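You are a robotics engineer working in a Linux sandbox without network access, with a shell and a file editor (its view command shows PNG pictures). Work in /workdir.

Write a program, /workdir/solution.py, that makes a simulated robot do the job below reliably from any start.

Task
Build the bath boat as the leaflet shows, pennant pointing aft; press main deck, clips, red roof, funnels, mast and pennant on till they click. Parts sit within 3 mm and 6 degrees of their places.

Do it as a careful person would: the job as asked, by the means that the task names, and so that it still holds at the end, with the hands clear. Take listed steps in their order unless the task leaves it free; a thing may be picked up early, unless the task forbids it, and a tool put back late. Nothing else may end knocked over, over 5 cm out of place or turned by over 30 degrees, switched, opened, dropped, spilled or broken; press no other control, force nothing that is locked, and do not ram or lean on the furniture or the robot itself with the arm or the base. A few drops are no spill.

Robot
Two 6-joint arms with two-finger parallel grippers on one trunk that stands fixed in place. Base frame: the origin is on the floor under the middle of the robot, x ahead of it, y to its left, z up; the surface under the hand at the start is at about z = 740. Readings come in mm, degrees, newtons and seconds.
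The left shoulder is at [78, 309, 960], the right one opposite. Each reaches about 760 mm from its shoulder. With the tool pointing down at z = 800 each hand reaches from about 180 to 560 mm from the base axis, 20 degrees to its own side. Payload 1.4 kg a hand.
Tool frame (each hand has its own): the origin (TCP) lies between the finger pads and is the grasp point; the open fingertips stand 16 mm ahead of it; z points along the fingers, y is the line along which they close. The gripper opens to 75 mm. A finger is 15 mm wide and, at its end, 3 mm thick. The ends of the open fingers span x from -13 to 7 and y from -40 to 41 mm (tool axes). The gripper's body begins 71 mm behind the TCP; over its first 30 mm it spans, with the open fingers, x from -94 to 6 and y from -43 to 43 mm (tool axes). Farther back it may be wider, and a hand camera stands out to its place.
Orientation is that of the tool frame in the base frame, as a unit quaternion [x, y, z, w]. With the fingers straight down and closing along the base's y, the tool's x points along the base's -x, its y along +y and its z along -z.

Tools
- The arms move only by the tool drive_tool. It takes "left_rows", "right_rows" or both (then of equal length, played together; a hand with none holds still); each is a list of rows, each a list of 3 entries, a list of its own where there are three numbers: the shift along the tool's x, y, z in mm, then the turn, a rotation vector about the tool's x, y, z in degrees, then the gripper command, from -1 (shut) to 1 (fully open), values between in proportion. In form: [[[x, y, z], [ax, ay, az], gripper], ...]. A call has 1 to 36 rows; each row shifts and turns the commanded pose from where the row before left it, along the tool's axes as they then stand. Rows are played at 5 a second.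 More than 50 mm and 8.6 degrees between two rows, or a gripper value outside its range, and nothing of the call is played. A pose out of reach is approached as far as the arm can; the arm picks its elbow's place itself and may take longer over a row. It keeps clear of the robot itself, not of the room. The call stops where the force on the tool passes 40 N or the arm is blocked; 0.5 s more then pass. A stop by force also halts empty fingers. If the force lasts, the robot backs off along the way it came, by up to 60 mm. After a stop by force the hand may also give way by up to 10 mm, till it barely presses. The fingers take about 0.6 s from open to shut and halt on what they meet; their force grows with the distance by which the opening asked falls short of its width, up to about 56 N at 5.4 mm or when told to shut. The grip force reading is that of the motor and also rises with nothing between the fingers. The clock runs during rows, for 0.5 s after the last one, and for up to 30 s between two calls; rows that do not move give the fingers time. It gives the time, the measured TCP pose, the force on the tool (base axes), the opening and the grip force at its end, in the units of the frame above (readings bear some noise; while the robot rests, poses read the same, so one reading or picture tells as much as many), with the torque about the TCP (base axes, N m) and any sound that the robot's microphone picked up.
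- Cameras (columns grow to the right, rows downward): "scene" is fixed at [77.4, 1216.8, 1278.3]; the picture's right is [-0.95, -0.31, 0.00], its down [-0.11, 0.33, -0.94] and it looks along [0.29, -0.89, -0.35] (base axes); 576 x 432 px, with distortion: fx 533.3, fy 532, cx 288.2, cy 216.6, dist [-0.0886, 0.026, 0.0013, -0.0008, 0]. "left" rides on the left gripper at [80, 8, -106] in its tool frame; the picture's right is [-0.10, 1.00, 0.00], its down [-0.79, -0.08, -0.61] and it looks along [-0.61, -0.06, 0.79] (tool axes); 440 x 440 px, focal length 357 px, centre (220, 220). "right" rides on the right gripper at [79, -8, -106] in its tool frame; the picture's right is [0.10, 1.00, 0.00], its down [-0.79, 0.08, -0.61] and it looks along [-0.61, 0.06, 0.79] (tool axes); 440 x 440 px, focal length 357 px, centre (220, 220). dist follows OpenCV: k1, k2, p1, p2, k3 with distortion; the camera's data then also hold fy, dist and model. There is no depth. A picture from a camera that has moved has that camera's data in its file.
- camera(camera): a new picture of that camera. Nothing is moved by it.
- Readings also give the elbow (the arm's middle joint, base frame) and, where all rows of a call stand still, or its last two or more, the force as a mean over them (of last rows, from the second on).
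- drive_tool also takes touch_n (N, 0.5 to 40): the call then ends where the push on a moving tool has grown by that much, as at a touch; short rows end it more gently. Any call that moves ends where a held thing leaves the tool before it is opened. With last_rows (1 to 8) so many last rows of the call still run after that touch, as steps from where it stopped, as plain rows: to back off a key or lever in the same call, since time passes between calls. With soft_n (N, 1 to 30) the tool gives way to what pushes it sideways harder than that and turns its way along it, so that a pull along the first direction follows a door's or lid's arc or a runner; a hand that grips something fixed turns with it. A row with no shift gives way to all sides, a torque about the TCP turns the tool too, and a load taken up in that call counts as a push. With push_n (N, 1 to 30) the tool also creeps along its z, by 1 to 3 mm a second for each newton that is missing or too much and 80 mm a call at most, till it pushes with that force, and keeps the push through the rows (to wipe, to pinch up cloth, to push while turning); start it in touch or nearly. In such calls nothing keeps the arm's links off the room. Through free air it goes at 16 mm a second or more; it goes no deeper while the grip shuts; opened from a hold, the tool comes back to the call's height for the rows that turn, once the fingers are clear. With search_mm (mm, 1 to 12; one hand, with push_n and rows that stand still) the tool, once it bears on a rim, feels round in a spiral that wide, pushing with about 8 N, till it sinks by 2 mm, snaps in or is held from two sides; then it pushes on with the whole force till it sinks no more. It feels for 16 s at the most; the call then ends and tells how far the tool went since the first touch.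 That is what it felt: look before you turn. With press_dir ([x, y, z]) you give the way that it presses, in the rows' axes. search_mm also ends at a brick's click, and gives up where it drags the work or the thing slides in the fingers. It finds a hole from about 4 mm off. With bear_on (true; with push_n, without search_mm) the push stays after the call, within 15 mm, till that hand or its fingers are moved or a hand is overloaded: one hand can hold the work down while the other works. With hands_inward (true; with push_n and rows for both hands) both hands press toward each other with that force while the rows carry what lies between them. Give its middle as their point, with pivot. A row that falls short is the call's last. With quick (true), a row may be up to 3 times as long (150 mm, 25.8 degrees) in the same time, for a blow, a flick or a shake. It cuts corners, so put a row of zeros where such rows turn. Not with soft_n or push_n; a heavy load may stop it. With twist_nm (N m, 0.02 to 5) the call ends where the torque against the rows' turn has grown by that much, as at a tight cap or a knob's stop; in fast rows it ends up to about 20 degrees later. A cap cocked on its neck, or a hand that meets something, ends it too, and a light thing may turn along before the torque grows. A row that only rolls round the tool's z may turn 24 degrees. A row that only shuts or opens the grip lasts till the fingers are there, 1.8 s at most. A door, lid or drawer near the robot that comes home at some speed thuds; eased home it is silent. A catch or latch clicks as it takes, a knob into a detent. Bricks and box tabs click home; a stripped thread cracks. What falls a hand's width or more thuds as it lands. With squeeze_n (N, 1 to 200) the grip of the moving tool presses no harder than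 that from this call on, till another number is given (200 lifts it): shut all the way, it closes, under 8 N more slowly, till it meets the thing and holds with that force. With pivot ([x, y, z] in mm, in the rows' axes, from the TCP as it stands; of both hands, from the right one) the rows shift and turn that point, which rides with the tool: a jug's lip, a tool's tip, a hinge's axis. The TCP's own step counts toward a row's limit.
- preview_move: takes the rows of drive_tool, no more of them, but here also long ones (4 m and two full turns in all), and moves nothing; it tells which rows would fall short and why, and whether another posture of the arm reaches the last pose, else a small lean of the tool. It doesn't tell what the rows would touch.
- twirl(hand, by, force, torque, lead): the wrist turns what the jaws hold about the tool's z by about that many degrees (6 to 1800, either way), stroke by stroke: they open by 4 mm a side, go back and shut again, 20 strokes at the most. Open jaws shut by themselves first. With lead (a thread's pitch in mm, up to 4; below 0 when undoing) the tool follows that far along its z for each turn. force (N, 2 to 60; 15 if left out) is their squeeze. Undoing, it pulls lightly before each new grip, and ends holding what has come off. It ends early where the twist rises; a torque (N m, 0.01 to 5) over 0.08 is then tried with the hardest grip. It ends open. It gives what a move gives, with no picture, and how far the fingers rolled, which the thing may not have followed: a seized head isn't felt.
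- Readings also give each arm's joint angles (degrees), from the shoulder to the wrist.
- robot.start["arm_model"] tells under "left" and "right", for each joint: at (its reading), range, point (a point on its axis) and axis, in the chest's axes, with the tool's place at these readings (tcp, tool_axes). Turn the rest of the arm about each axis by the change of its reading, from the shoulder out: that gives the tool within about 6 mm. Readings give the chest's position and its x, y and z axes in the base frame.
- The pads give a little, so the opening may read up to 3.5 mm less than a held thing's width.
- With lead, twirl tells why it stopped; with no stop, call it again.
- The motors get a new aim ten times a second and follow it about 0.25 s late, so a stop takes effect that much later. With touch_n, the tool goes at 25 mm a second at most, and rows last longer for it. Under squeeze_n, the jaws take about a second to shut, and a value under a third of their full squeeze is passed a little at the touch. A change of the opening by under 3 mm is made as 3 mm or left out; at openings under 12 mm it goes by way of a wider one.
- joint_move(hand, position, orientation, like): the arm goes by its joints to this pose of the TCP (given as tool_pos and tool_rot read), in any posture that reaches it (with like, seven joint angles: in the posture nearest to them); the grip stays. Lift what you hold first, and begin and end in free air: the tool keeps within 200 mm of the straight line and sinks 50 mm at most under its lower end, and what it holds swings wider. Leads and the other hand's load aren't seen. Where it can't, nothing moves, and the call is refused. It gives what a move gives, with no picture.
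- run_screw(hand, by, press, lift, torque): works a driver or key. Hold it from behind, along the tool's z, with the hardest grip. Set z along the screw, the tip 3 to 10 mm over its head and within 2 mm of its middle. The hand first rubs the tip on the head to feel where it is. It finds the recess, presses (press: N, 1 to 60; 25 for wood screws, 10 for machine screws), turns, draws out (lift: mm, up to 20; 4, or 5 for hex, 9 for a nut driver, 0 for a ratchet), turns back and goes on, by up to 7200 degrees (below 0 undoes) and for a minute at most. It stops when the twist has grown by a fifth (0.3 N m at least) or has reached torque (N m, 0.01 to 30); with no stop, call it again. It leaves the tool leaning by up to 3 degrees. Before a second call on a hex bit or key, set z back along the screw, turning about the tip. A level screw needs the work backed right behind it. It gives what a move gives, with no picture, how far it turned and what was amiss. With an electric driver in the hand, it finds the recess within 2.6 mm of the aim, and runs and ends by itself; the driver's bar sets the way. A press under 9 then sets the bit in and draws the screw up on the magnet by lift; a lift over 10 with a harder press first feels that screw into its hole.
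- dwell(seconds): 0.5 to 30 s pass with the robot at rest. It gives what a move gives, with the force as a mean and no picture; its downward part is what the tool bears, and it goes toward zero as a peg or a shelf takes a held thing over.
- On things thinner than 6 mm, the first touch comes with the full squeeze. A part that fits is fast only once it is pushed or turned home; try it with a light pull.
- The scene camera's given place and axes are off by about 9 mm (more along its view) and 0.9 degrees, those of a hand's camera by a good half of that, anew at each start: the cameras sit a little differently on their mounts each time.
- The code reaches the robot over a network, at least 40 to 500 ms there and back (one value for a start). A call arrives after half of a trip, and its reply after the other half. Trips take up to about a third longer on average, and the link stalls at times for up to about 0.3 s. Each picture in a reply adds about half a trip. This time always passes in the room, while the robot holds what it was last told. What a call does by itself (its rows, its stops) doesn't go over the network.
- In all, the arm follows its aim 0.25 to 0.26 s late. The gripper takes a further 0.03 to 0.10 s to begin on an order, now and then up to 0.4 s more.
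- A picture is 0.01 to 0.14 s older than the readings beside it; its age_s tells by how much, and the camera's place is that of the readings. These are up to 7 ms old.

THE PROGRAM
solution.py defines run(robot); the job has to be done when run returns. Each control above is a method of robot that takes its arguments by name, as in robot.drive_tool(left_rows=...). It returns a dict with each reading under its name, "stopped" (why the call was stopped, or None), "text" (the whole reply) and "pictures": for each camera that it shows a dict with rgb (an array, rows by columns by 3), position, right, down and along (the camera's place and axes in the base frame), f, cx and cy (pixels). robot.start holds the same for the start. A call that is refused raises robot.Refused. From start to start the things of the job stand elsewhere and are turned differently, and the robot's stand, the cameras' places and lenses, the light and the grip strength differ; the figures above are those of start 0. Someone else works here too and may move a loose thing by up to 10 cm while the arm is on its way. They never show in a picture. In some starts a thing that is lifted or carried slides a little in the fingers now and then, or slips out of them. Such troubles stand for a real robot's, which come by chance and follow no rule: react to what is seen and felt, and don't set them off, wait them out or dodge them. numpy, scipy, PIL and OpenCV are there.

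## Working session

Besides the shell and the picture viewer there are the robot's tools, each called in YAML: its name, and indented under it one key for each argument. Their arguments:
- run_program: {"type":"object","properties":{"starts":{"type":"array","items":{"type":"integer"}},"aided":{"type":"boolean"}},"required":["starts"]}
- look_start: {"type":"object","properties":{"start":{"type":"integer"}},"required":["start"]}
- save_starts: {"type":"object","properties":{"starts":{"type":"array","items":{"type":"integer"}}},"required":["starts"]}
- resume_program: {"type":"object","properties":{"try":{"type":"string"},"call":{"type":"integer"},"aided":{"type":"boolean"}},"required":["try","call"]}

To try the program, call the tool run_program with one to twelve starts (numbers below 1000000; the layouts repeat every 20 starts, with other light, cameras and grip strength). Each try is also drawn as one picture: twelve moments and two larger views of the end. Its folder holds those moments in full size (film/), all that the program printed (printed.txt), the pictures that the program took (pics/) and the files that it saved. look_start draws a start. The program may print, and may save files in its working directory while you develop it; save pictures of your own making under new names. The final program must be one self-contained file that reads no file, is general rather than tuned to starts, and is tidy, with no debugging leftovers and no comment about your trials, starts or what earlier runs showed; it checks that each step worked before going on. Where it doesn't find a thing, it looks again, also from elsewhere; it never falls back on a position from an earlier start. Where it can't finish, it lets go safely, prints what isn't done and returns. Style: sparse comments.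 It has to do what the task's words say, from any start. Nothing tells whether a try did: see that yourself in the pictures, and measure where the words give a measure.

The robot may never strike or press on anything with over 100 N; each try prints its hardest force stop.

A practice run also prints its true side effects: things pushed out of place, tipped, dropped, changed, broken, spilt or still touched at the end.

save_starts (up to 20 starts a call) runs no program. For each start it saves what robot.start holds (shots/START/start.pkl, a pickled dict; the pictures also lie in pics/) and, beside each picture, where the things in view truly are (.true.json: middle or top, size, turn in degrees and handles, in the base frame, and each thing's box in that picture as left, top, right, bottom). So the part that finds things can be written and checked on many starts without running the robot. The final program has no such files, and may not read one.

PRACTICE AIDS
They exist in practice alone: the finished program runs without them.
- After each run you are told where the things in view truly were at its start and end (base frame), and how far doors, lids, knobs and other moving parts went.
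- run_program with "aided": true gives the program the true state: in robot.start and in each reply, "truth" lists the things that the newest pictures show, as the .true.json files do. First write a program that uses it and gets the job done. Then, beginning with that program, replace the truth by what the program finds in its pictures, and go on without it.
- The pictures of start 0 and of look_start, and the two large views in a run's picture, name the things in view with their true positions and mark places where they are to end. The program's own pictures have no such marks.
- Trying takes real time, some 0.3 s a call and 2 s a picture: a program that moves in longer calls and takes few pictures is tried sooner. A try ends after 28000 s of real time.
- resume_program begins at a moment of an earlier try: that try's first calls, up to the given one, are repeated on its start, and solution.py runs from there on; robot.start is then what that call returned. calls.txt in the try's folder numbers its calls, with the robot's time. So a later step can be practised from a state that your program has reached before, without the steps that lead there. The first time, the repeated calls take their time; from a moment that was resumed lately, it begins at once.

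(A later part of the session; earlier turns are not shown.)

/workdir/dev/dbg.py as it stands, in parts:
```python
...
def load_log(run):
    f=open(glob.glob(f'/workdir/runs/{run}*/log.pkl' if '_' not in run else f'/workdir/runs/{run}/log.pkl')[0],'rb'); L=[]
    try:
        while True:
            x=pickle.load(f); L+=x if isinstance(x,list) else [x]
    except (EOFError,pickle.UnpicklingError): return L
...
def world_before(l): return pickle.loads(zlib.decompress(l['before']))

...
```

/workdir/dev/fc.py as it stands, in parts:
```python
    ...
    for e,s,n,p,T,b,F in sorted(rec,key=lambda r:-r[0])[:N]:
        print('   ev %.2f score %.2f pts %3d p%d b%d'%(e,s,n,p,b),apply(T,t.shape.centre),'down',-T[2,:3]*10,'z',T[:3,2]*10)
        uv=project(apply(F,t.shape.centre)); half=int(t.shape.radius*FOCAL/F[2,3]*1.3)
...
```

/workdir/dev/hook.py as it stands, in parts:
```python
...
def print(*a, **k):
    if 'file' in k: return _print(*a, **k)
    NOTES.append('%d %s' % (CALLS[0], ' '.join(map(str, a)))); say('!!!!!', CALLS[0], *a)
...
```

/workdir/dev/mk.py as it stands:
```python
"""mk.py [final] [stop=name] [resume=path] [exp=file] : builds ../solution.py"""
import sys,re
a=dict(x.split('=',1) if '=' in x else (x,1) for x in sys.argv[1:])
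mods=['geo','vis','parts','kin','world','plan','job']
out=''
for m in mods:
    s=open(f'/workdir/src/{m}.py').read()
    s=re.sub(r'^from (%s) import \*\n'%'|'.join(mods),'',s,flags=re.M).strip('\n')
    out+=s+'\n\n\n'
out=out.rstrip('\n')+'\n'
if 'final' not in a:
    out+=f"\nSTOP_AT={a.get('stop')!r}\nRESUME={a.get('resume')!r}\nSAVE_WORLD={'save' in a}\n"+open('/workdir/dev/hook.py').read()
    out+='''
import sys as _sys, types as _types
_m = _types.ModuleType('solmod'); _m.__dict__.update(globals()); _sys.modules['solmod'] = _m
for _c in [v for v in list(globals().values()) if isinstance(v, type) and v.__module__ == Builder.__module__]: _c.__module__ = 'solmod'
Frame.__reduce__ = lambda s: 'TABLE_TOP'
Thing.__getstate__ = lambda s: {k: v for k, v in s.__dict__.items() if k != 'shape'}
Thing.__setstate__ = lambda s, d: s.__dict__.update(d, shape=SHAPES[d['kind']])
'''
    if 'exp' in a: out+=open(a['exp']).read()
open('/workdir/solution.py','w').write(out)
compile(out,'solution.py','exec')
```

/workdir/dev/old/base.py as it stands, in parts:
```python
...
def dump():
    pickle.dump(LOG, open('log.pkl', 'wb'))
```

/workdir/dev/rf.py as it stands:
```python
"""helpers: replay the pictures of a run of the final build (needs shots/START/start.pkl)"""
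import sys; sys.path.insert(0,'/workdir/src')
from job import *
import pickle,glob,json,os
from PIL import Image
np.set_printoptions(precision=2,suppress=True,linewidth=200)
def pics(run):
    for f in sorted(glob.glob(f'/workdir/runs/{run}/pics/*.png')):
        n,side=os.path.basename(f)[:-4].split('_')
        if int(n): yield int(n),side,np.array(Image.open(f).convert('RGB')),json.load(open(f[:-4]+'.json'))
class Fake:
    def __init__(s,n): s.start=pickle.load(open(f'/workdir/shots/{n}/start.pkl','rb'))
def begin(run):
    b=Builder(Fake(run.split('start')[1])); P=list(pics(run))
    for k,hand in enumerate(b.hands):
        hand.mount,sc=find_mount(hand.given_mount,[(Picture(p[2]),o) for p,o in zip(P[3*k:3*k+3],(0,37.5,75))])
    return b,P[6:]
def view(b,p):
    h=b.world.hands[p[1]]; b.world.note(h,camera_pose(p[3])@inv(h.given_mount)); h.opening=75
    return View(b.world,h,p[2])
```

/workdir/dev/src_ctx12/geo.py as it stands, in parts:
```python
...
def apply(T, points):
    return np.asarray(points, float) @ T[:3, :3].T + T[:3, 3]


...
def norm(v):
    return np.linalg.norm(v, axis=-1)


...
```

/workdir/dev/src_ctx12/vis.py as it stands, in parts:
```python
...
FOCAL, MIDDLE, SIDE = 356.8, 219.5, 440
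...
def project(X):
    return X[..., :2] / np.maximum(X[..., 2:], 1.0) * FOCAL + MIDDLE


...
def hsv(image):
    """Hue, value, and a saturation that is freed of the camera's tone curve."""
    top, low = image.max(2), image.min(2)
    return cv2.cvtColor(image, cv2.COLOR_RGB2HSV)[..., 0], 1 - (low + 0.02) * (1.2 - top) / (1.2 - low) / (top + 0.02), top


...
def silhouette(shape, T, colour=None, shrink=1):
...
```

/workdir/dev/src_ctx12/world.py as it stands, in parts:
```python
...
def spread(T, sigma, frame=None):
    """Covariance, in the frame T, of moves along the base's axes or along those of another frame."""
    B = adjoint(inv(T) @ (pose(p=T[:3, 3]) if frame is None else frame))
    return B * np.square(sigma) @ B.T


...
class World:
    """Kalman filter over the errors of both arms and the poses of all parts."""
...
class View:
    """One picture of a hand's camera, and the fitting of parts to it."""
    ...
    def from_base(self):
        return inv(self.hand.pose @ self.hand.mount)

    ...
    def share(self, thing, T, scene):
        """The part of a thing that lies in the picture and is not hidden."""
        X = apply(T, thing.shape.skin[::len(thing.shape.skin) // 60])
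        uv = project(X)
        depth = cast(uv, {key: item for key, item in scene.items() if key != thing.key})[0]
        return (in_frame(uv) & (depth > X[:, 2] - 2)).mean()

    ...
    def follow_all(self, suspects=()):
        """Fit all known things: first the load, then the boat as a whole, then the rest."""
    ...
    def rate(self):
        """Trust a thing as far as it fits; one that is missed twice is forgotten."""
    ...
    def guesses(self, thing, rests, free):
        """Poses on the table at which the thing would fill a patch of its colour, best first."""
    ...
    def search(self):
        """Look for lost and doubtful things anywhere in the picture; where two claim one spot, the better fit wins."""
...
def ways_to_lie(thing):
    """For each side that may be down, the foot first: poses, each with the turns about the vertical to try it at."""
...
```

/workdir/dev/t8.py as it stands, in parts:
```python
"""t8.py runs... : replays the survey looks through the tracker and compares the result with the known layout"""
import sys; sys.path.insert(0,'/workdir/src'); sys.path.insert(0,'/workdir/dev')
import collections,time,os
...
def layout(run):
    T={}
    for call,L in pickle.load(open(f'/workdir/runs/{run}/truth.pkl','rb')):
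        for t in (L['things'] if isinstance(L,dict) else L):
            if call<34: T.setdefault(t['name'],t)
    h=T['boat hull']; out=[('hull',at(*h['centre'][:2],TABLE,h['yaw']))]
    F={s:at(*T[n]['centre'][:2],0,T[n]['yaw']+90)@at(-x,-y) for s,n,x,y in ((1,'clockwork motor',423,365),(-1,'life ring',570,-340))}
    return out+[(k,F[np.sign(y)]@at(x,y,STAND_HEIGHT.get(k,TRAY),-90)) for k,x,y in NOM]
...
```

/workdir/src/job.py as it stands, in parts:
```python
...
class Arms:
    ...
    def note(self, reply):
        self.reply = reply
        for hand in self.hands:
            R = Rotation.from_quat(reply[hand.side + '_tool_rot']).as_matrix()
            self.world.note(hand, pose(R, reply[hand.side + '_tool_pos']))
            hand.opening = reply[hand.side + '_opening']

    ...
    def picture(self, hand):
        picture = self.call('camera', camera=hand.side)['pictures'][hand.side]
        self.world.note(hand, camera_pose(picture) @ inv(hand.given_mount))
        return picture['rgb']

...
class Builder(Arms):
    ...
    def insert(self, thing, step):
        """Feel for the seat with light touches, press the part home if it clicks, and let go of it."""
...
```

save_starts:
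  starts: [1060,1061,1062,1063,1064,1065,1066,1067,1068,1069,1070,1071,1072,1073,1074,1075,1076,1077,1078,1079]

```text
shots/1060: start.pkl, pics/000_scene.true.json, pics/000_right.true.json, pics/000_left.true.json
shots/1061: start.pkl, pics/000_scene.true.json, pics/000_right.true.json, pics/000_left.true.json
shots/1062: start.pkl, pics/000_scene.true.json, pics/000_right.true.json, pics/000_left.true.json
shots/1063: start.pkl, pics/000_scene.true.json, pics/000_right.true.json, pics/000_left.true.json
shots/1064: start.pkl, pics/000_scene.true.json, pics/000_right.true.json, pics/000_left.true.json
shots/1065: start.pkl, pics/000_scene.true.json, pics/000_right.true.json, pics/000_left.true.json
shots/1066: start.pkl, pics/000_scene.true.json, pics/000_right.true.json, pics/000_left.true.json
shots/1067: start.pkl, pics/000_scene.true.json, pics/000_right.true.json, pics/000_left.true.json
shots/1068: start.pkl, pics/000_scene.true.json, pics/000_right.true.json, pics/000_left.true.json
shots/1069: start.pkl, pics/000_scene.true.json, pics/000_right.true.json, pics/000_left.true.json
shots/1070: start.pkl, pics/000_scene.true.json, pics/000_right.true.json, pics/000_left.true.json
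shots/1071: start.pkl, pics/000_scene.true.json, pics/000_right.true.json, pics/000_left.true.json
shots/1072: start.pkl, pics/000_scene.true.json, pics/000_right.true.json, pics/000_left.true.json
shots/1073: start.pkl, pics/000_scene.true.json, pics/000_right.true.json, pics/000_left.true.json
shots/1074: start.pkl, pics/000_scene.true.json, pics/000_right.true.json, pics/000_left.true.json
shots/1075: start.pkl, pics/000_scene.true.json, pics/000_right.true.json, pics/000_left.true.json
shots/1076: start.pkl, pics/000_scene.true.json, pics/000_right.true.json, pics/000_left.true.json
shots/1077: start.pkl, pics/000_scene.true.json, pics/000_right.true.json, pics/000_left.true.json
shots/1078: start.pkl, pics/000_scene.true.json, pics/000_right.true.json, pics/000_left.true.json
shots/1079: start.pkl, pics/000_scene.true.json, pics/000_right.true.json, pics/000_left.true.json
```

save_starts:
  starts: [1080,1081,1082,1083,1084,1085,1086,1087,1088,1089,1090,1091,1092,1093,1094,1095,1096,1097,1098,1099]

```text
shots/1080: start.pkl, pics/000_scene.true.json, pics/000_right.true.json, pics/000_left.true.json
shots/1081: start.pkl, pics/000_scene.true.json, pics/000_right.true.json, pics/000_left.true.json
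shots/1082: start.pkl, pics/000_scene.true.json, pics/000_right.true.json, pics/000_left.true.json
shots/1083: start.pkl, pics/000_scene.true.json, pics/000_right.true.json, pics/000_left.true.json
shots/1084: start.pkl, pics/000_scene.true.json, pics/000_right.true.json, pics/000_left.true.json
shots/1085: start.pkl, pics/000_scene.true.json, pics/000_right.true.json, pics/000_left.true.json
shots/1086: start.pkl, pics/000_scene.true.json, pics/000_right.true.json, pics/000_left.true.json
shots/1087: start.pkl, pics/000_scene.true.json, pics/000_right.true.json, pics/000_left.true.json
shots/1088: start.pkl, pics/000_scene.true.json, pics/000_right.true.json, pics/000_left.true.json
shots/1089: start.pkl, pics/000_scene.true.json, pics/000_right.true.json, pics/000_left.true.json
shots/1090: start.pkl, pics/000_scene.true.json, pics/000_right.true.json, pics/000_left.true.json
shots/1091: start.pkl, pics/000_scene.true.json, pics/000_right.true.json, pics/000_left.true.json
shots/1092: start.pkl, pics/000_scene.true.json, pics/000_right.true.json, pics/000_left.true.json
shots/1093: start.pkl, pics/000_scene.true.json, pics/000_right.true.json, pics/000_left.true.json
shots/1094: start.pkl, pics/000_scene.true.json, pics/000_right.true.json, pics/000_left.true.json
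shots/1095: start.pkl, pics/000_scene.true.json, pics/000_right.true.json, pics/000_left.true.json
shots/1096: start.pkl, pics/000_scene.true.json, pics/000_right.true.json, pics/000_left.true.json
shots/1097: start.pkl, pics/000_scene.true.json, pics/000_right.true.json, pics/000_left.true.json
shots/1098: start.pkl, pics/000_scene.true.json, pics/000_right.true.json, pics/000_left.true.json
shots/1099: start.pkl, pics/000_scene.true.json, pics/000_right.true.json, pics/000_left.true.json
```

```bash
cd /workdir; export OMP_NUM_THREADS=1 OPENBLAS_NUM_THREADS=1; cat > dev/expo.py <<'E'
"""expo.py : exposure, blur, cast of the hand cameras at the start, over shots and runs"""
import glob,os,re,numpy as np,cv2,pickle
from PIL import Image
rows={}
for f in glob.glob('/workdir/shots/*/pics/000_[lr]*.png')+glob.glob('/workdir/runs/0[3-5]*/pics/000_[lr]*.png'):
    m=re.search(r'shots/(\d+)|start(\d+)',f); n=int(m.group(1) or m.group(2)); side=f[-9:-4].strip('_')[0]
    a=np.array(Image.open(f).convert('RGB')).astype(np.float32); t=a[:200]
    g=a.mean(2); e=lambda s:np.percentile(np.hypot(*np.gradient(cv2.GaussianBlur(g,(0,0),s))),99.7)
    dark=a[395:435,200:420].reshape(-1,3)
    rows[n,side]=dict(burnt=(t.min(2)>245).mean(),clip=(t.max(2)>250).mean(),med=np.median(t.mean(2)),sharp=e(0.4)/e(2),grain=np.median(np.abs(g-cv2.GaussianBlur(g,(0,0),1))[:200])/np.median(g[:200])*100,ran='runs' in f or rows.get((n,side),{}).get('ran',False),f=f)
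pickle.dump(rows,open('/tmp/expo.pkl','wb'))
print(len(rows))
for key,sign in (('burnt',-1),('clip',-1),('med',-1),('med',1),('sharp',1),('grain',-1)):
    print(key,' '.join('%d%s%s:%.2f'%(*k,'*'*v['ran'],v[key]) for k,v in sorted(rows.items(),key=lambda kv:sign*kv[1][key])[:16]),'| p50 %.2f'%np.median([v[key] for v in rows.values()]))
E
python3 dev/expo.py
```

```text
350
burnt 1049r:0.15 96l*:0.03 94r*:0.02 1005l:0.02 1053r:0.01 1021r:0.01 1040r:0.01 1096r:0.01 70r*:0.00 72r*:0.00 1050r:0.00 1057l:0.00 1054r:0.00 1037r:0.00 13l:0.00 1013r:0.00 | p50 0.00
clip 96l*:0.90 94r*:0.66 1049r:0.64 2l*:0.55 98r*:0.46 1021r:0.44 1005l:0.38 1055l:0.37 1053r:0.35 75l*:0.25 70r*:0.19 1040l:0.17 54l*:0.17 1066r:0.14 1014r:0.08 93r*:0.08 | p50 0.00
med 1049r:238.33 96l*:236.00 94r*:228.67 2l*:221.00 1005l:221.00 75l*:214.33 98r*:213.00 1053r:212.67 54l*:210.00 1002l:208.00 1088r:206.67 93r*:206.00 1055l:203.33 59l*:202.67 1021r:201.00 1011r:200.67 | p50 169.67
med 65l*:118.67 9l:119.67 1087r:131.00 16l:131.67 1038r:134.00 78r*:134.33 1091r:135.33 1033l:135.67 1096l:137.00 1038l:137.33 1029l:138.33 9r:138.33 1085r:138.67 4r*:138.67 56r*:140.00 1022l:140.33 | p50 169.67
sharp 1039r:1.82 1016r:1.87 12r:1.88 1029r:1.88 1061l:1.89 65l*:1.90 12l:1.91 72l*:1.92 54r*:1.93 75r*:1.94 70l*:1.94 94r*:1.95 11r:1.96 1000l:1.96 1076l:1.98 1089r:1.99 | p50 2.58
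grain 37r*:0.93 6r:0.87 17r:0.86 9l:0.85 95r*:0.85 53l*:0.84 1016l:0.83 1048l:0.81 87r*:0.80 1076r:0.79 1058r:0.79 1095r:0.78 1060r:0.78 1001r:0.78 1017l:0.77 1029r:0.76 | p50 0.44
```

```bash
cd /workdir; python3 dev/mk.py stop=motor; grep -n "^STOP_AT" solution.py
```

```text
2044:STOP_AT='motor'
```

run_program:
  starts: [96,1049,1005,1021,1053,1055,2,1040]
  aided: true

```text
start 96: the program ran to its end; ended at 65 s after 34 calls; force stops 0; side effects: none; picture: runs/060_start96/film.png
truly, at the start (base frame, mm): boat hull middle [518.0, 57.0, 762.0], turned -90.0 degrees; ballast weight middle [405.0, 449.0, 755.0], turned -89.0 degrees; clockwork motor middle [406.0, 364.0, 757.0], turned -89.0 degrees; paddle wheel middle [434.0, 272.0, 775.0], turned -89.0 degrees; saloon cabin middle [482.0, 450.0, 760.0], turned -89.0 degrees; sun deck middle [634.0, -169.0, 757.0], turned -89.0 degrees; wheelhouse middle [635.0, -264.0, 758.0], turned -89.0 degrees; life ring middle [561.0, -339.0, 749.0], turned -89.0 degrees; funnel crown middle [484.0, -150.0, 752.0], turned -89.0 degrees; funnel crown middle [484.0, -210.0, 752.0], turned -89.0 degrees; blue sailor middle [413.0, -331.0, 767.0], turned -89.0 degrees; green sailor middle [412.0, -161.0, 767.0], turned -89.0 degrees; orange sailor middle [412.0, -246.0, 767.0], turned -89.0 degrees; boat deck middle [610.0, 365.0, 755.0], turned -89.0 degrees; axle clip middle [513.0, 385.0, 756.0], turned -89.0 degrees; axle clip middle [513.0, 325.0, 756.0], turned -89.0 degrees
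truly, at the end (base frame, mm): boat hull middle [518.0, 57.0, 762.0], turned -90.0 degrees; ballast weight middle [405.0, 449.0, 755.0], turned -89.0 degrees; clockwork motor middle [406.0, 364.0, 757.0], turned -89.0 degrees; paddle wheel middle [434.0, 272.0, 775.0], turned -89.0 degrees; saloon cabin middle [482.0, 450.0, 760.0], turned -89.0 degrees; sun deck middle [634.0, -169.0, 757.0], turned -89.0 degrees; wheelhouse middle [635.0, -264.0, 758.0], turned -89.0 degrees; life ring middle [561.0, -339.0, 749.0], turned -89.0 degrees; funnel crown middle [484.0, -150.0, 752.0], turned -89.0 degrees; funnel crown middle [484.0, -210.0, 752.0], turned -89.0 degrees; blue sailor middle [413.0, -331.0, 767.0], turned -89.0 degrees; green sailor middle [412.0, -161.0, 767.0], turned -89.0 degrees; orange sailor middle [412.0, -246.0, 767.0], turned -89.0 degrees; boat deck middle [610.0, 365.0, 755.0], turned -89.0 degrees; axle clip middle [513.0, 385.0, 756.0], turned -89.0 degrees; axle clip middle [513.0, 325.0, 756.0], turned -89.0 degrees

named 1 calls 34 looks 15 real 92 cpu 27

start 1049: the program ran to its end; ended at 68 s after 34 calls; force stops 0; side effects: none; picture: runs/060_start1049/film.png
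truly, at the start (base frame, mm): boat hull middle [555.0, 66.0, 762.0], turned -87.0 degrees; ballast weight middle [423.0, 450.0, 755.0], turned -90.0 degrees; clockwork motor middle [423.0, 365.0, 757.0], turned -90.0 degrees; paddle wheel middle [450.0, 272.0, 775.0], turned -90.0 degrees; saloon cabin middle [500.0, 450.0, 760.0], turned -90.0 degrees; sun deck middle [645.0, -170.0, 757.0], turned -90.0 degrees; wheelhouse middle [645.0, -265.0, 758.0], turned -90.0 degrees; life ring middle [570.0, -340.0, 749.0], turned -90.0 degrees; funnel crown middle [495.0, -150.0, 752.0], turned -90.0 degrees; funnel crown middle [495.0, -210.0, 752.0], turned -90.0 degrees; blue sailor middle [423.0, -330.0, 767.0], turned -90.0 degrees; green sailor middle [423.0, -160.0, 767.0], turned -90.0 degrees; orange sailor middle [423.0, -245.0, 767.0], turned -90.0 degrees; boat deck middle [627.0, 363.0, 755.0], turned -90.0 degrees; axle clip middle [530.0, 385.0, 756.0], turned -90.0 degrees; axle clip middle [530.0, 325.0, 756.0], turned -90.0 degrees
truly, at the end (base frame, mm): boat hull middle [555.0, 66.0, 762.0], turned -87.0 degrees; ballast weight middle [423.0, 450.0, 755.0], turned -90.0 degrees; clockwork motor middle [423.0, 365.0, 757.0], turned -90.0 degrees; saloon cabin middle [500.0, 450.0, 760.0], turned -90.0 degrees; sun deck middle [645.0, -170.0, 757.0], turned -90.0 degrees; wheelhouse middle [645.0, -265.0, 758.0], turned -90.0 degrees; life ring middle [570.0, -340.0, 749.0], turned -90.0 degrees; funnel crown middle [495.0, -150.0, 752.0], turned -90.0 degrees; funnel crown middle [495.0, -210.0, 752.0], turned -90.0 degrees; blue sailor middle [423.0, -330.0, 767.0], turned -90.0 degrees; green sailor middle [423.0, -160.0, 767.0], turned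 -90.0 degrees; orange sailor middle [423.0, -245.0, 767.0], turned -90.0 degrees; boat deck middle [627.0, 363.0, 755.0], turned -90.0 degrees; axle clip middle [530.0, 385.0, 756.0], turned -90.0 degrees; axle clip middle [530.0, 325.0, 756.0], turned -90.0 degrees; wheelhouse roof middle [645.0, -340.0, 751.0], turned -90.0 degrees

named 1 calls 34 looks 15 real 84 cpu 21

start 1005: the program ran to its end; ended at 53 s after 34 calls; force stops 0; side effects: none; picture: runs/060_start1005/film.png
truly, at the start (base frame, mm): boat hull middle [515.0, 51.0, 762.0], turned -92.0 degrees; ballast weight middle [423.0, 450.0, 755.0], turned -90.0 degrees; clockwork motor middle [423.0, 365.0, 757.0], turned -90.0 degrees; paddle wheel middle [450.0, 272.0, 775.0], turned -90.0 degrees; saloon cabin middle [500.0, 450.0, 760.0], turned -90.0 degrees; sun deck middle [645.0, -170.0, 757.0], turned -90.0 degrees; wheelhouse middle [645.0, -265.0, 758.0], turned -90.0 degrees; life ring middle [570.0, -340.0, 749.0], turned -90.0 degrees; funnel crown middle [495.0, -150.0, 752.0], turned -90.0 degrees; funnel crown middle [495.0, -210.0, 752.0], turned -90.0 degrees; green sailor middle [423.0, -160.0, 767.0], turned -90.0 degrees; orange sailor middle [423.0, -245.0, 767.0], turned -90.0 degrees; boat deck middle [627.0, 363.0, 755.0], turned -90.0 degrees; axle clip middle [530.0, 385.0, 756.0], turned -90.0 degrees; axle clip middle [530.0, 325.0, 756.0], turned -90.0 degrees; wheelhouse roof middle [645.0, -340.0, 751.0], turned -90.0 degrees
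truly, at the end (base frame, mm): boat hull middle [515.0, 51.0, 762.0], turned -92.0 degrees; ballast weight middle [423.0, 450.0, 755.0], turned -90.0 degrees; clockwork motor middle [423.0, 365.0, 757.0], turned -90.0 degrees; paddle wheel middle [450.0, 272.0, 775.0], turned -90.0 degrees; saloon cabin middle [500.0, 450.0, 760.0], turned -90.0 degrees; sun deck middle [645.0, -170.0, 757.0], turned -90.0 degrees; wheelhouse middle [645.0, -265.0, 758.0], turned -90.0 degrees; life ring middle [570.0, -340.0, 749.0], turned -90.0 degrees; funnel crown middle [495.0, -150.0, 752.0], turned -90.0 degrees; blue sailor middle [423.0, -330.0, 767.0], turned -90.0 degrees; green sailor middle [423.0, -160.0, 767.0], turned -90.0 degrees; orange sailor middle [423.0, -245.0, 767.0], turned -90.0 degrees; boat deck middle [627.0, 363.0, 755.0], turned -90.0 degrees; axle clip middle [530.0, 325.0, 756.0], turned -90.0 degrees; wheelhouse roof middle [645.0, -340.0, 751.0], turned -90.0 degrees; funnel middle [570.0, -150.0, 778.0], turned -90.0 degrees

named 1 calls 34 looks 15 real 71 cpu 19

start 1021: the program ran to its end; ended at 56 s after 34 calls; force stops 0; side effects: none; picture: runs/060_start1021/film.png
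truly, at the start (base frame, mm): boat hull middle [532.0, 59.0, 762.0], turned -88.0 degrees; ballast weight middle [423.0, 450.0, 755.0], turned -90.0 degrees; clockwork motor middle [423.0, 365.0, 757.0], turned -90.0 degrees; paddle wheel middle [450.0, 272.0, 775.0], turned -90.0 degrees; saloon cabin middle [500.0, 450.0, 760.0], turned -90.0 degrees; sun deck middle [645.0, -170.0, 757.0], turned -90.0 degrees; wheelhouse middle [645.0, -265.0, 758.0], turned -90.0 degrees; life ring middle [570.0, -340.0, 749.0], turned -90.0 degrees; funnel crown middle [495.0, -150.0, 752.0], turned -90.0 degrees; funnel crown middle [495.0, -210.0, 752.0], turned -90.0 degrees; blue sailor middle [423.0, -330.0, 767.0], turned -90.0 degrees; green sailor middle [423.0, -160.0, 767.0], turned -90.0 degrees; orange sailor middle [423.0, -245.0, 767.0], turned -90.0 degrees; boat deck middle [627.0, 363.0, 755.0], turned -90.0 degrees; axle clip middle [530.0, 385.0, 756.0], turned -90.0 degrees; axle clip middle [530.0, 325.0, 756.0], turned -90.0 degrees
truly, at the end (base frame, mm): boat hull middle [532.0, 59.0, 762.0], turned -88.0 degrees; ballast weight middle [423.0, 450.0, 755.0], turned -90.0 degrees; clockwork motor middle [423.0, 365.0, 757.0], turned -90.0 degrees; paddle wheel middle [450.0, 272.0, 775.0], turned -90.0 degrees; saloon cabin middle [500.0, 450.0, 760.0], turned -90.0 degrees; sun deck middle [645.0, -170.0, 757.0], turned -90.0 degrees; wheelhouse middle [645.0, -265.0, 758.0], turned -90.0 degrees; life ring middle [570.0, -340.0, 749.0], turned -90.0 degrees; funnel crown middle [495.0, -150.0, 752.0], turned -90.0 degrees; funnel crown middle [495.0, -210.0, 752.0], turned -90.0 degrees; blue sailor middle [423.0, -330.0, 767.0], turned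 -90.0 degrees; green sailor middle [423.0, -160.0, 767.0], turned -90.0 degrees; orange sailor middle [423.0, -245.0, 767.0], turned -90.0 degrees; boat deck middle [627.0, 363.0, 755.0], turned -90.0 degrees; axle clip middle [530.0, 385.0, 756.0], turned -90.0 degrees; wheelhouse roof middle [645.0, -340.0, 751.0], turned -90.0 degrees

named 1 calls 34 looks 15 real 78 cpu 19

start 1053: the program ran to its end; ended at 61 s after 34 calls; force stops 0; side effects: none; picture: runs/060_start1053/film.png
truly, at the start (base frame, mm): boat hull middle [531.0, 55.0, 762.0], turned -91.0 degrees; ballast weight middle [416.0, 449.0, 755.0], turned -89.0 degrees; clockwork motor middle [418.0, 364.0, 757.0], turned -89.0 degrees; paddle wheel middle [448.0, 272.0, 775.0], turned -89.0 degrees; saloon cabin middle [493.0, 451.0, 760.0], turned -89.0 degrees; sun deck middle [654.0, -166.0, 757.0], turned -89.0 degrees; wheelhouse middle [656.0, -261.0, 758.0], turned -89.0 degrees; life ring middle [583.0, -337.0, 749.0], turned -89.0 degrees; funnel crown middle [503.0, -149.0, 752.0], turned -89.0 degrees; funnel crown middle [505.0, -209.0, 752.0], turned -89.0 degrees; blue sailor middle [436.0, -331.0, 767.0], turned -88.0 degrees; green sailor middle [432.0, -161.0, 767.0], turned -89.0 degrees; orange sailor middle [434.0, -246.0, 767.0], turned -88.0 degrees; boat deck middle [623.0, 367.0, 755.0], turned -89.0 degrees; axle clip middle [525.0, 386.0, 756.0], turned -89.0 degrees; axle clip middle [527.0, 326.0, 756.0], turned -89.0 degrees
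truly, at the end (base frame, mm): boat hull middle [531.0, 55.0, 762.0], turned -91.0 degrees; ballast weight middle [416.0, 449.0, 755.0], turned -89.0 degrees; clockwork motor middle [418.0, 364.0, 757.0], turned -89.0 degrees; paddle wheel middle [448.0, 272.0, 775.0], turned -89.0 degrees; saloon cabin middle [493.0, 451.0, 760.0], turned -89.0 degrees; sun deck middle [654.0, -166.0, 757.0], turned -89.0 degrees; wheelhouse middle [656.0, -261.0, 758.0], turned -89.0 degrees; life ring middle [583.0, -337.0, 749.0], turned -89.0 degrees; funnel crown middle [503.0, -149.0, 752.0], turned -89.0 degrees; funnel crown middle [505.0, -209.0, 752.0], turned -89.0 degrees; blue sailor middle [436.0, -331.0, 767.0], turned -88.0 degrees; green sailor middle [432.0, -161.0, 767.0], turned -89.0 degrees; orange sailor middle [434.0, -246.0, 767.0], turned -88.0 degrees; boat deck middle [623.0, 367.0, 755.0], turned -89.0 degrees; axle clip middle [525.0, 386.0, 756.0], turned -89.0 degrees; axle clip middle [527.0, 326.0, 756.0], turned -89.0 degrees

named 1 calls 34 looks 15 real 70 cpu 15

start 1055: the program ran to its end; ended at 62 s after 35 calls; force stops 0; side effects: none; picture: runs/060_start1055/film.png
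truly, at the start (base frame, mm): boat hull middle [526.0, 52.0, 762.0], turned -93.0 degrees; ballast weight middle [422.0, 447.0, 755.0], turned -90.0 degrees; clockwork motor middle [422.0, 362.0, 757.0], turned -90.0 degrees; paddle wheel middle [449.0, 269.0, 775.0], turned -90.0 degrees; saloon cabin middle [499.0, 447.0, 760.0], turned -90.0 degrees; sun deck middle [644.0, -173.0, 757.0], turned -90.0 degrees; wheelhouse middle [645.0, -268.0, 758.0], turned -90.0 degrees; life ring middle [570.0, -343.0, 749.0], turned -90.0 degrees; funnel crown middle [494.0, -153.0, 752.0], turned -90.0 degrees; funnel crown middle [494.0, -213.0, 752.0], turned -90.0 degrees; blue sailor middle [422.0, -334.0, 767.0], turned -90.0 degrees; green sailor middle [422.0, -164.0, 767.0], turned -90.0 degrees; orange sailor middle [422.0, -249.0, 767.0], turned -90.0 degrees; boat deck middle [626.0, 360.0, 755.0], turned -90.0 degrees; axle clip middle [529.0, 382.0, 756.0], turned -90.0 degrees; axle clip middle [529.0, 322.0, 756.0], turned -90.0 degrees
truly, at the end (base frame, mm): boat hull middle [526.0, 52.0, 762.0], turned -93.0 degrees; ballast weight middle [422.0, 447.0, 755.0], turned -90.0 degrees; clockwork motor middle [422.0, 362.0, 757.0], turned -90.0 degrees; paddle wheel middle [449.0, 269.0, 775.0], turned -90.0 degrees; saloon cabin middle [499.0, 447.0, 760.0], turned -90.0 degrees; sun deck middle [644.0, -173.0, 757.0], turned -90.0 degrees; wheelhouse middle [645.0, -268.0, 758.0], turned -90.0 degrees; life ring middle [570.0, -343.0, 749.0], turned -90.0 degrees; funnel crown middle [494.0, -153.0, 752.0], turned -90.0 degrees; blue sailor middle [422.0, -334.0, 767.0], turned -90.0 degrees; green sailor middle [422.0, -164.0, 767.0], turned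 -90.0 degrees; orange sailor middle [422.0, -249.0, 767.0], turned -90.0 degrees; boat deck middle [626.0, 360.0, 755.0], turned -90.0 degrees; axle clip middle [529.0, 382.0, 756.0], turned -90.0 degrees; axle clip middle [529.0, 322.0, 756.0], turned -90.0 degrees; wheelhouse roof middle [645.0, -343.0, 751.0], turned -90.0 degrees

named 1 calls 35 looks 16 real 78 cpu 19

start 2: the program ran to its end; ended at 50 s after 34 calls; force stops 0; side effects: none; picture: runs/060_start2/film.png
truly, at the start (base frame, mm): boat hull middle [567.0, 56.0, 762.0], turned -96.0 degrees; ballast weight middle [423.0, 450.0, 755.0], turned -90.0 degrees; clockwork motor middle [423.0, 365.0, 757.0], turned -90.0 degrees; paddle wheel middle [450.0, 272.0, 775.0], turned -90.0 degrees; saloon cabin middle [500.0, 450.0, 760.0], turned -90.0 degrees; sun deck middle [645.0, -170.0, 757.0], turned -90.0 degrees; wheelhouse middle [645.0, -265.0, 758.0], turned -90.0 degrees; life ring middle [570.0, -340.0, 749.0], turned -90.0 degrees; funnel crown middle [495.0, -150.0, 752.0], turned -90.0 degrees; funnel crown middle [495.0, -210.0, 752.0], turned -90.0 degrees; green sailor middle [423.0, -160.0, 767.0], turned -90.0 degrees; orange sailor middle [423.0, -245.0, 767.0], turned -90.0 degrees; boat deck middle [627.0, 363.0, 755.0], turned -90.0 degrees; axle clip middle [530.0, 385.0, 756.0], turned -90.0 degrees; axle clip middle [530.0, 325.0, 756.0], turned -90.0 degrees; wheelhouse roof middle [645.0, -340.0, 751.0], turned -90.0 degrees
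truly, at the end (base frame, mm): boat hull middle [567.0, 56.0, 762.0], turned -96.0 degrees; ballast weight middle [423.0, 450.0, 755.0], turned -90.0 degrees; clockwork motor middle [423.0, 365.0, 757.0], turned -90.0 degrees; paddle wheel middle [450.0, 272.0, 775.0], turned -90.0 degrees; saloon cabin middle [500.0, 450.0, 760.0], turned -90.0 degrees; wheelhouse middle [645.0, -265.0, 758.0], turned -90.0 degrees; life ring middle [570.0, -340.0, 749.0], turned -90.0 degrees; funnel crown middle [495.0, -150.0, 752.0], turned -90.0 degrees; funnel crown middle [495.0, -210.0, 752.0], turned -90.0 degrees; blue sailor middle [423.0, -330.0, 767.0], turned -90.0 degrees; green sailor middle [423.0, -160.0, 767.0], turned -90.0 degrees; orange sailor middle [423.0, -245.0, 767.0], turned -90.0 degrees; boat deck middle [627.0, 363.0, 755.0], turned -90.0 degrees; axle clip middle [530.0, 385.0, 756.0], turned -90.0 degrees; axle clip middle [530.0, 325.0, 756.0], turned -90.0 degrees; wheelhouse roof middle [645.0, -340.0, 751.0], turned -90.0 degrees

named 1 calls 34 looks 15 real 68 cpu 15

start 1040: the program ran to its end; ended at 61 s after 34 calls; force stops 0; side effects: none; picture: runs/060_start1040/film.png
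truly, at the start (base frame, mm): boat hull middle [522.0, 53.0, 762.0], turned -91.0 degrees; ballast weight middle [423.0, 450.0, 755.0], turned -90.0 degrees; clockwork motor middle [423.0, 365.0, 757.0], turned -90.0 degrees; paddle wheel middle [450.0, 272.0, 775.0], turned -90.0 degrees; saloon cabin middle [500.0, 450.0, 760.0], turned -90.0 degrees; sun deck middle [645.0, -170.0, 757.0], turned -90.0 degrees; wheelhouse middle [645.0, -265.0, 758.0], turned -90.0 degrees; life ring middle [570.0, -340.0, 749.0], turned -90.0 degrees; funnel crown middle [495.0, -150.0, 752.0], turned -90.0 degrees; funnel crown middle [495.0, -210.0, 752.0], turned -90.0 degrees; blue sailor middle [423.0, -330.0, 767.0], turned -90.0 degrees; green sailor middle [423.0, -160.0, 767.0], turned -90.0 degrees; orange sailor middle [423.0, -245.0, 767.0], turned -90.0 degrees; boat deck middle [627.0, 363.0, 755.0], turned -90.0 degrees; axle clip middle [530.0, 385.0, 756.0], turned -90.0 degrees; axle clip middle [530.0, 325.0, 756.0], turned -90.0 degrees
truly, at the end (base frame, mm): boat hull middle [522.0, 53.0, 762.0], turned -91.0 degrees; ballast weight middle [423.0, 450.0, 755.0], turned -90.0 degrees; clockwork motor middle [423.0, 365.0, 757.0], turned -90.0 degrees; saloon cabin middle [500.0, 450.0, 760.0], turned -90.0 degrees; sun deck middle [645.0, -170.0, 757.0], turned -90.0 degrees; wheelhouse middle [645.0, -265.0, 758.0], turned -90.0 degrees; life ring middle [570.0, -340.0, 749.0], turned -90.0 degrees; funnel crown middle [495.0, -150.0, 752.0], turned -90.0 degrees; funnel crown middle [495.0, -210.0, 752.0], turned -90.0 degrees; blue sailor middle [423.0, -330.0, 767.0], turned -90.0 degrees; green sailor middle [423.0, -160.0, 767.0], turned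 -90.0 degrees; orange sailor middle [423.0, -245.0, 767.0], turned -90.0 degrees; boat deck middle [627.0, 363.0, 755.0], turned -90.0 degrees; axle clip middle [530.0, 385.0, 756.0], turned -90.0 degrees; axle clip middle [530.0, 325.0, 756.0], turned -90.0 degrees; wheelhouse roof middle [645.0, -340.0, 751.0], turned -90.0 degrees

named 1 calls 34 looks 15 real 79 cpu 17
```

```bash
cd /workdir; export OMP_NUM_THREADS=1 OPENBLAS_NUM_THREADS=1; python3 dev/t8.py 060 all=1 | cut -c1-200; python3 - <<'E'
from PIL import Image
import glob
im=Image.new('RGB',(1320,880)); k=0
for run,side,idx in (('060_start1049','right',(4,5,6)),('060_start1005','left',(4,5,7))):
    fs=sorted(glob.glob(f'/workdir/runs/{run}/pics/*_{side}.png'))
    for i in idx: im.paste(Image.open(fs[i]).rotate(180),(k%3*440,k//3*440)); k+=1
im.save('/tmp/m.png')
E
```

```text
ballast        ok   8 (min 0.70 p50 0.77) miss  0 
blue sailor    ok   7 (min 0.70 p50 0.81) miss  1 60_96
cabin          ok   6 (min 0.82 p50 0.91) miss  2 60_1049 60_96
clip           ok  15 (min 0.69 p50 0.87) miss  1 60_1021 FALSE 60_1021 0.66 [525. 388.] -51
crown          ok  16 (min 0.80 p50 0.92) miss  0 
deck           ok   7 (min 0.75 p50 0.87) miss  1 60_96
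funnel         ok  16 (min 0.75 p50 0.89) miss  0 
green sailor   ok   6 (min 0.68 p50 0.81) miss  2 60_1021 60_1049
hull           ok   8 (min 0.60 p50 0.80) miss  0 
life ring      ok   7 (min 0.68 p50 0.81) miss  1 60_1049
mast           ok   8 (min 0.72 p50 0.83) miss  0 
motor          ok   7 (min 0.78 p50 0.85) miss  1 60_96
orange sailor  ok   8 (min 0.63 p50 0.82) miss  0 
pennant        ok   8 (min 0.60 p50 0.87) miss  0 
roof           ok   8 (min 0.79 p50 0.86) miss  0 
sun deck       ok   8 (min 0.84 p50 0.88) miss  0 
wheel          ok   8 (min 0.51 p50 0.69) miss  0 
wheelhouse     ok   8 (min 0.75 p50 0.83) miss  0 
miss 9 false 1 ok 159 cpu/run 16, misses of trusted 0.00 err p50/90/max [4.  5.6 6.8] trust 0.829
```

View /tmp/m.png

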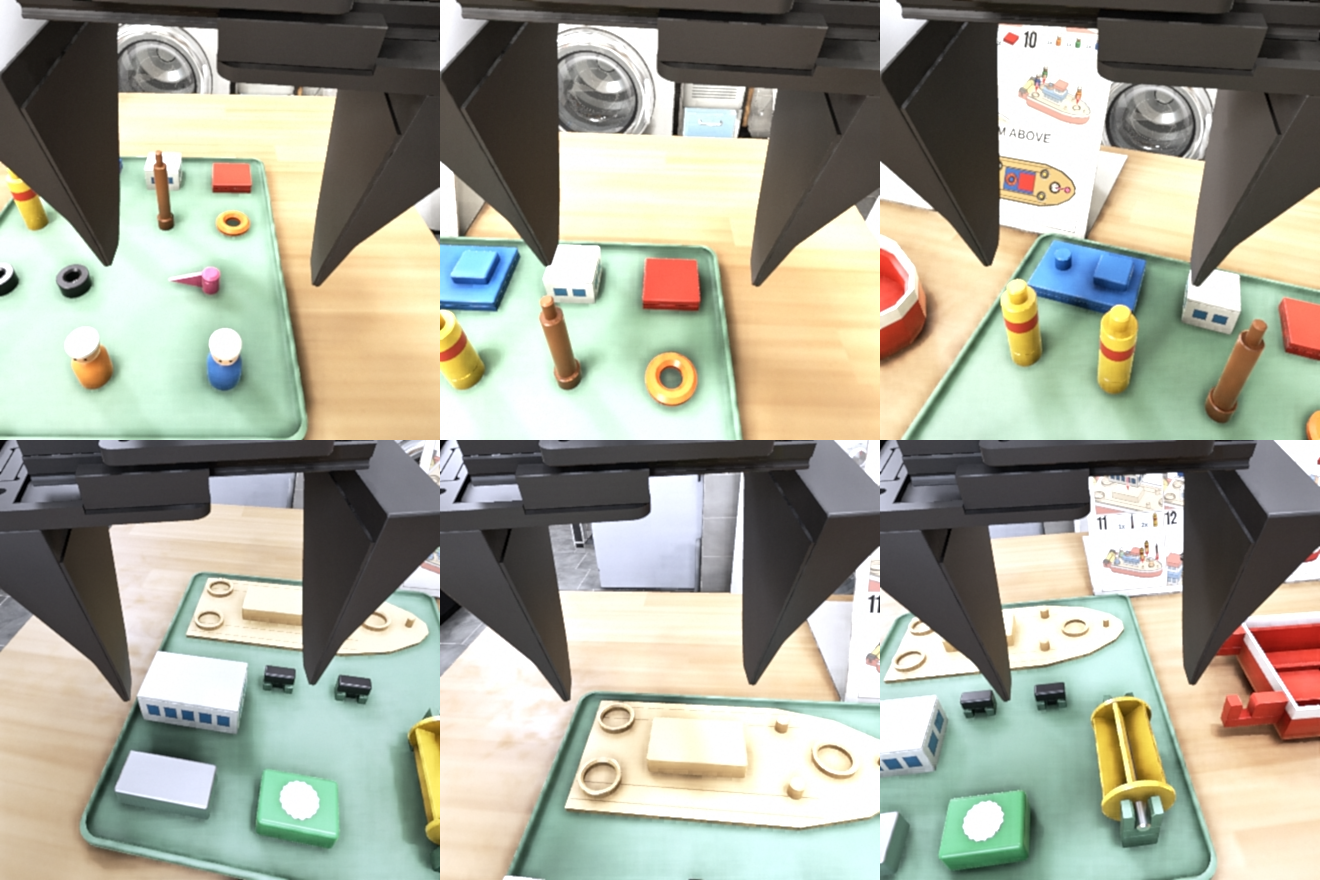

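```bash
cd /workdir; export OMP_NUM_THREADS=1 OPENBLAS_NUM_THREADS=1; cat > dev/tm.py <<'E'
"""tm.py RUN kind... : for each survey picture, the fit from the true place, the colours inside, and the guesses"""
import sys; sys.path.insert(0,'/workdir/dev'); args=sys.argv[1:]; sys.argv=sys.argv[:1]
from t8 import *
from PIL import Image
np.set_printoptions(precision=2,suppress=True)
tiles=[]
for arg in args:
  run,kind=arg.split(':'); run=os.path.basename(glob.glob(f'/workdir/runs/*{run}')[-1]); truth=layout(run); W=World()
  for i,l in [(i,l) for i,l in enumerate(load_log(run)) if 'C' in l][:9]:
    B=world_before(l); h=W.hands[l['side']]; b=B.hands[l['side']]; h.mount=b.mount
    W.note(h,b.read); h.opening=b.opening; rgb=cv2.imdecode(l['rgb'],1)
    v=View(W,h,rgb); v.follow_all(); v.rate()
    th=[t for t in W.things if t.kind==kind][0]
    for T in [T for k,T in truth if k==kind][:1]:
        scene=v.scene([t for t in W.things if t.kind==kind]); C=v.from_base()
        if apply(C@T,th.shape.centre)[2]<50 or v.share(th,C@T,scene)<0.6: continue
        fit=v.fit([th],C@T,spread(T,(12,12,3,1.5,1.5,7)),scene)
        m=silhouette(th.shape,fit.T,th.shape.colours[0])>0; m=cv2.erode(m.astype(np.uint8),np.ones((3,3)))>0
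        c=th.shape.colours[0]; free = 1 - np.max([silhouette(*item, shrink=2) for item in scene.values()], 0)
        G=[g for g in v.guesses(th,ways_to_lie(th)[0],free) if norm((g-T)[:2,3])<25]
        H=hsv(rgb.astype(np.float32)/255)
        print(run[-5:],kind,i,'score %.2f'%fit.score,'rgb',np.median(rgb[m],0),'hsv',np.array([np.median(x[m]) for x in H]),'like %.2f maybe %.2f'%(v.picture.like[c][m].mean(),v.picture.maybe[c][m].mean()),'guesses',len(G),'warm %.2f'%np.median(h.warmth))
        x,y=project(apply(fit.T,th.shape.centre)).astype(int); r=int(th.shape.radius*FOCAL/fit.T[2,3]*1.4)+8
        cut=lambda a:np.array(Image.fromarray(a).crop((x-r,y-r,x+r,y+r)).resize((130,130)).rotate(180).convert('RGB'))
        tiles.append(np.vstack([cut(rgb),cut((v.picture.like[c]*255).astype(np.uint8))]))
    v.search()
tiles+=[tiles[0]*0]*(-len(tiles)%10)
Image.fromarray(np.vstack([np.hstack(tiles[k:k+10]) for k in range(0,len(tiles),10)])).save('/tmp/m.png')
E
python3 dev/tm.py 60_start1049:cabin "60_start1049:green sailor" "60_start1049:life ring" "60_start1021:green sailor" "60_start96:blue sailor" 60_start96:cabin 60_start96:motor 60_start96:deck
```

```text
t1049 cabin 10 score 0.85 rgb [237. 233. 230.] hsv [30.    0.12  0.93] like 0.91 maybe 0.92 guesses 0 warm 0.03
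t1049 green sailor 9 score 0.69 rgb [ 95.  132.5  84. ] hsv [122.5    0.52   0.53] like 0.66 maybe 0.67 guesses 0 warm 0.01
t1049 life ring 6 score 0.46 rgb [254. 212. 116.] hsv [41.78  0.86  1.  ] like 0.41 maybe 0.41 guesses 0 warm -0.01
t1049 life ring 7 score 0.51 rgb [255. 216. 112.] hsv [43.45  0.88  1.  ] like 0.31 maybe 0.32 guesses 0 warm -0.00
t1021 green sailor 9 score 0.83 rgb [53. 84. 43.] hsv [107.44   0.54   0.33] like 0.62 maybe 0.62 guesses 0 warm 0.12
art96 blue sailor 6 score 0.55 rgb [ 65. 101. 126.] hsv [203.25   0.51   0.52] like 0.46 maybe 0.48 guesses 0 warm -0.01
art96 cabin 10 score 0.88 rgb [255. 255. 254.] hsv [40.98  0.02  1.  ] like 0.91 maybe 0.91 guesses 0 warm 0.15
art96 motor 10 score 0.57 rgb [225. 255. 216.] hsv [105.     0.51   1.  ] like 0.61 maybe 0.62 guesses 0 warm 0.15
art96 motor 13 score 0.80 rgb [183. 255. 180.] hsv [116.36   0.68   1.  ] like 0.73 maybe 0.73 guesses 0 warm 0.15
art96 deck 10 score 0.31 rgb [255. 255. 237.] hsv [60.    0.31  1.  ] like 0.26 maybe 0.28 guesses 0 warm 0.15
art96 deck 11 score 0.65 rgb [255. 255. 231.] hsv [60.    0.37  1.  ] like 0.44 maybe 0.44 guesses 0 warm 0.15
art96 deck 12 score 0.74 rgb [255. 254. 197.] hsv [59.    0.62  1.  ] like 0.72 maybe 0.73 guesses 2 warm 0.15
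art96 deck 13 score 0.40 rgb [255. 255. 249.] hsv [36.44  0.13  1.  ] like 0.23 maybe 0.28 guesses 0 warm 0.15
```

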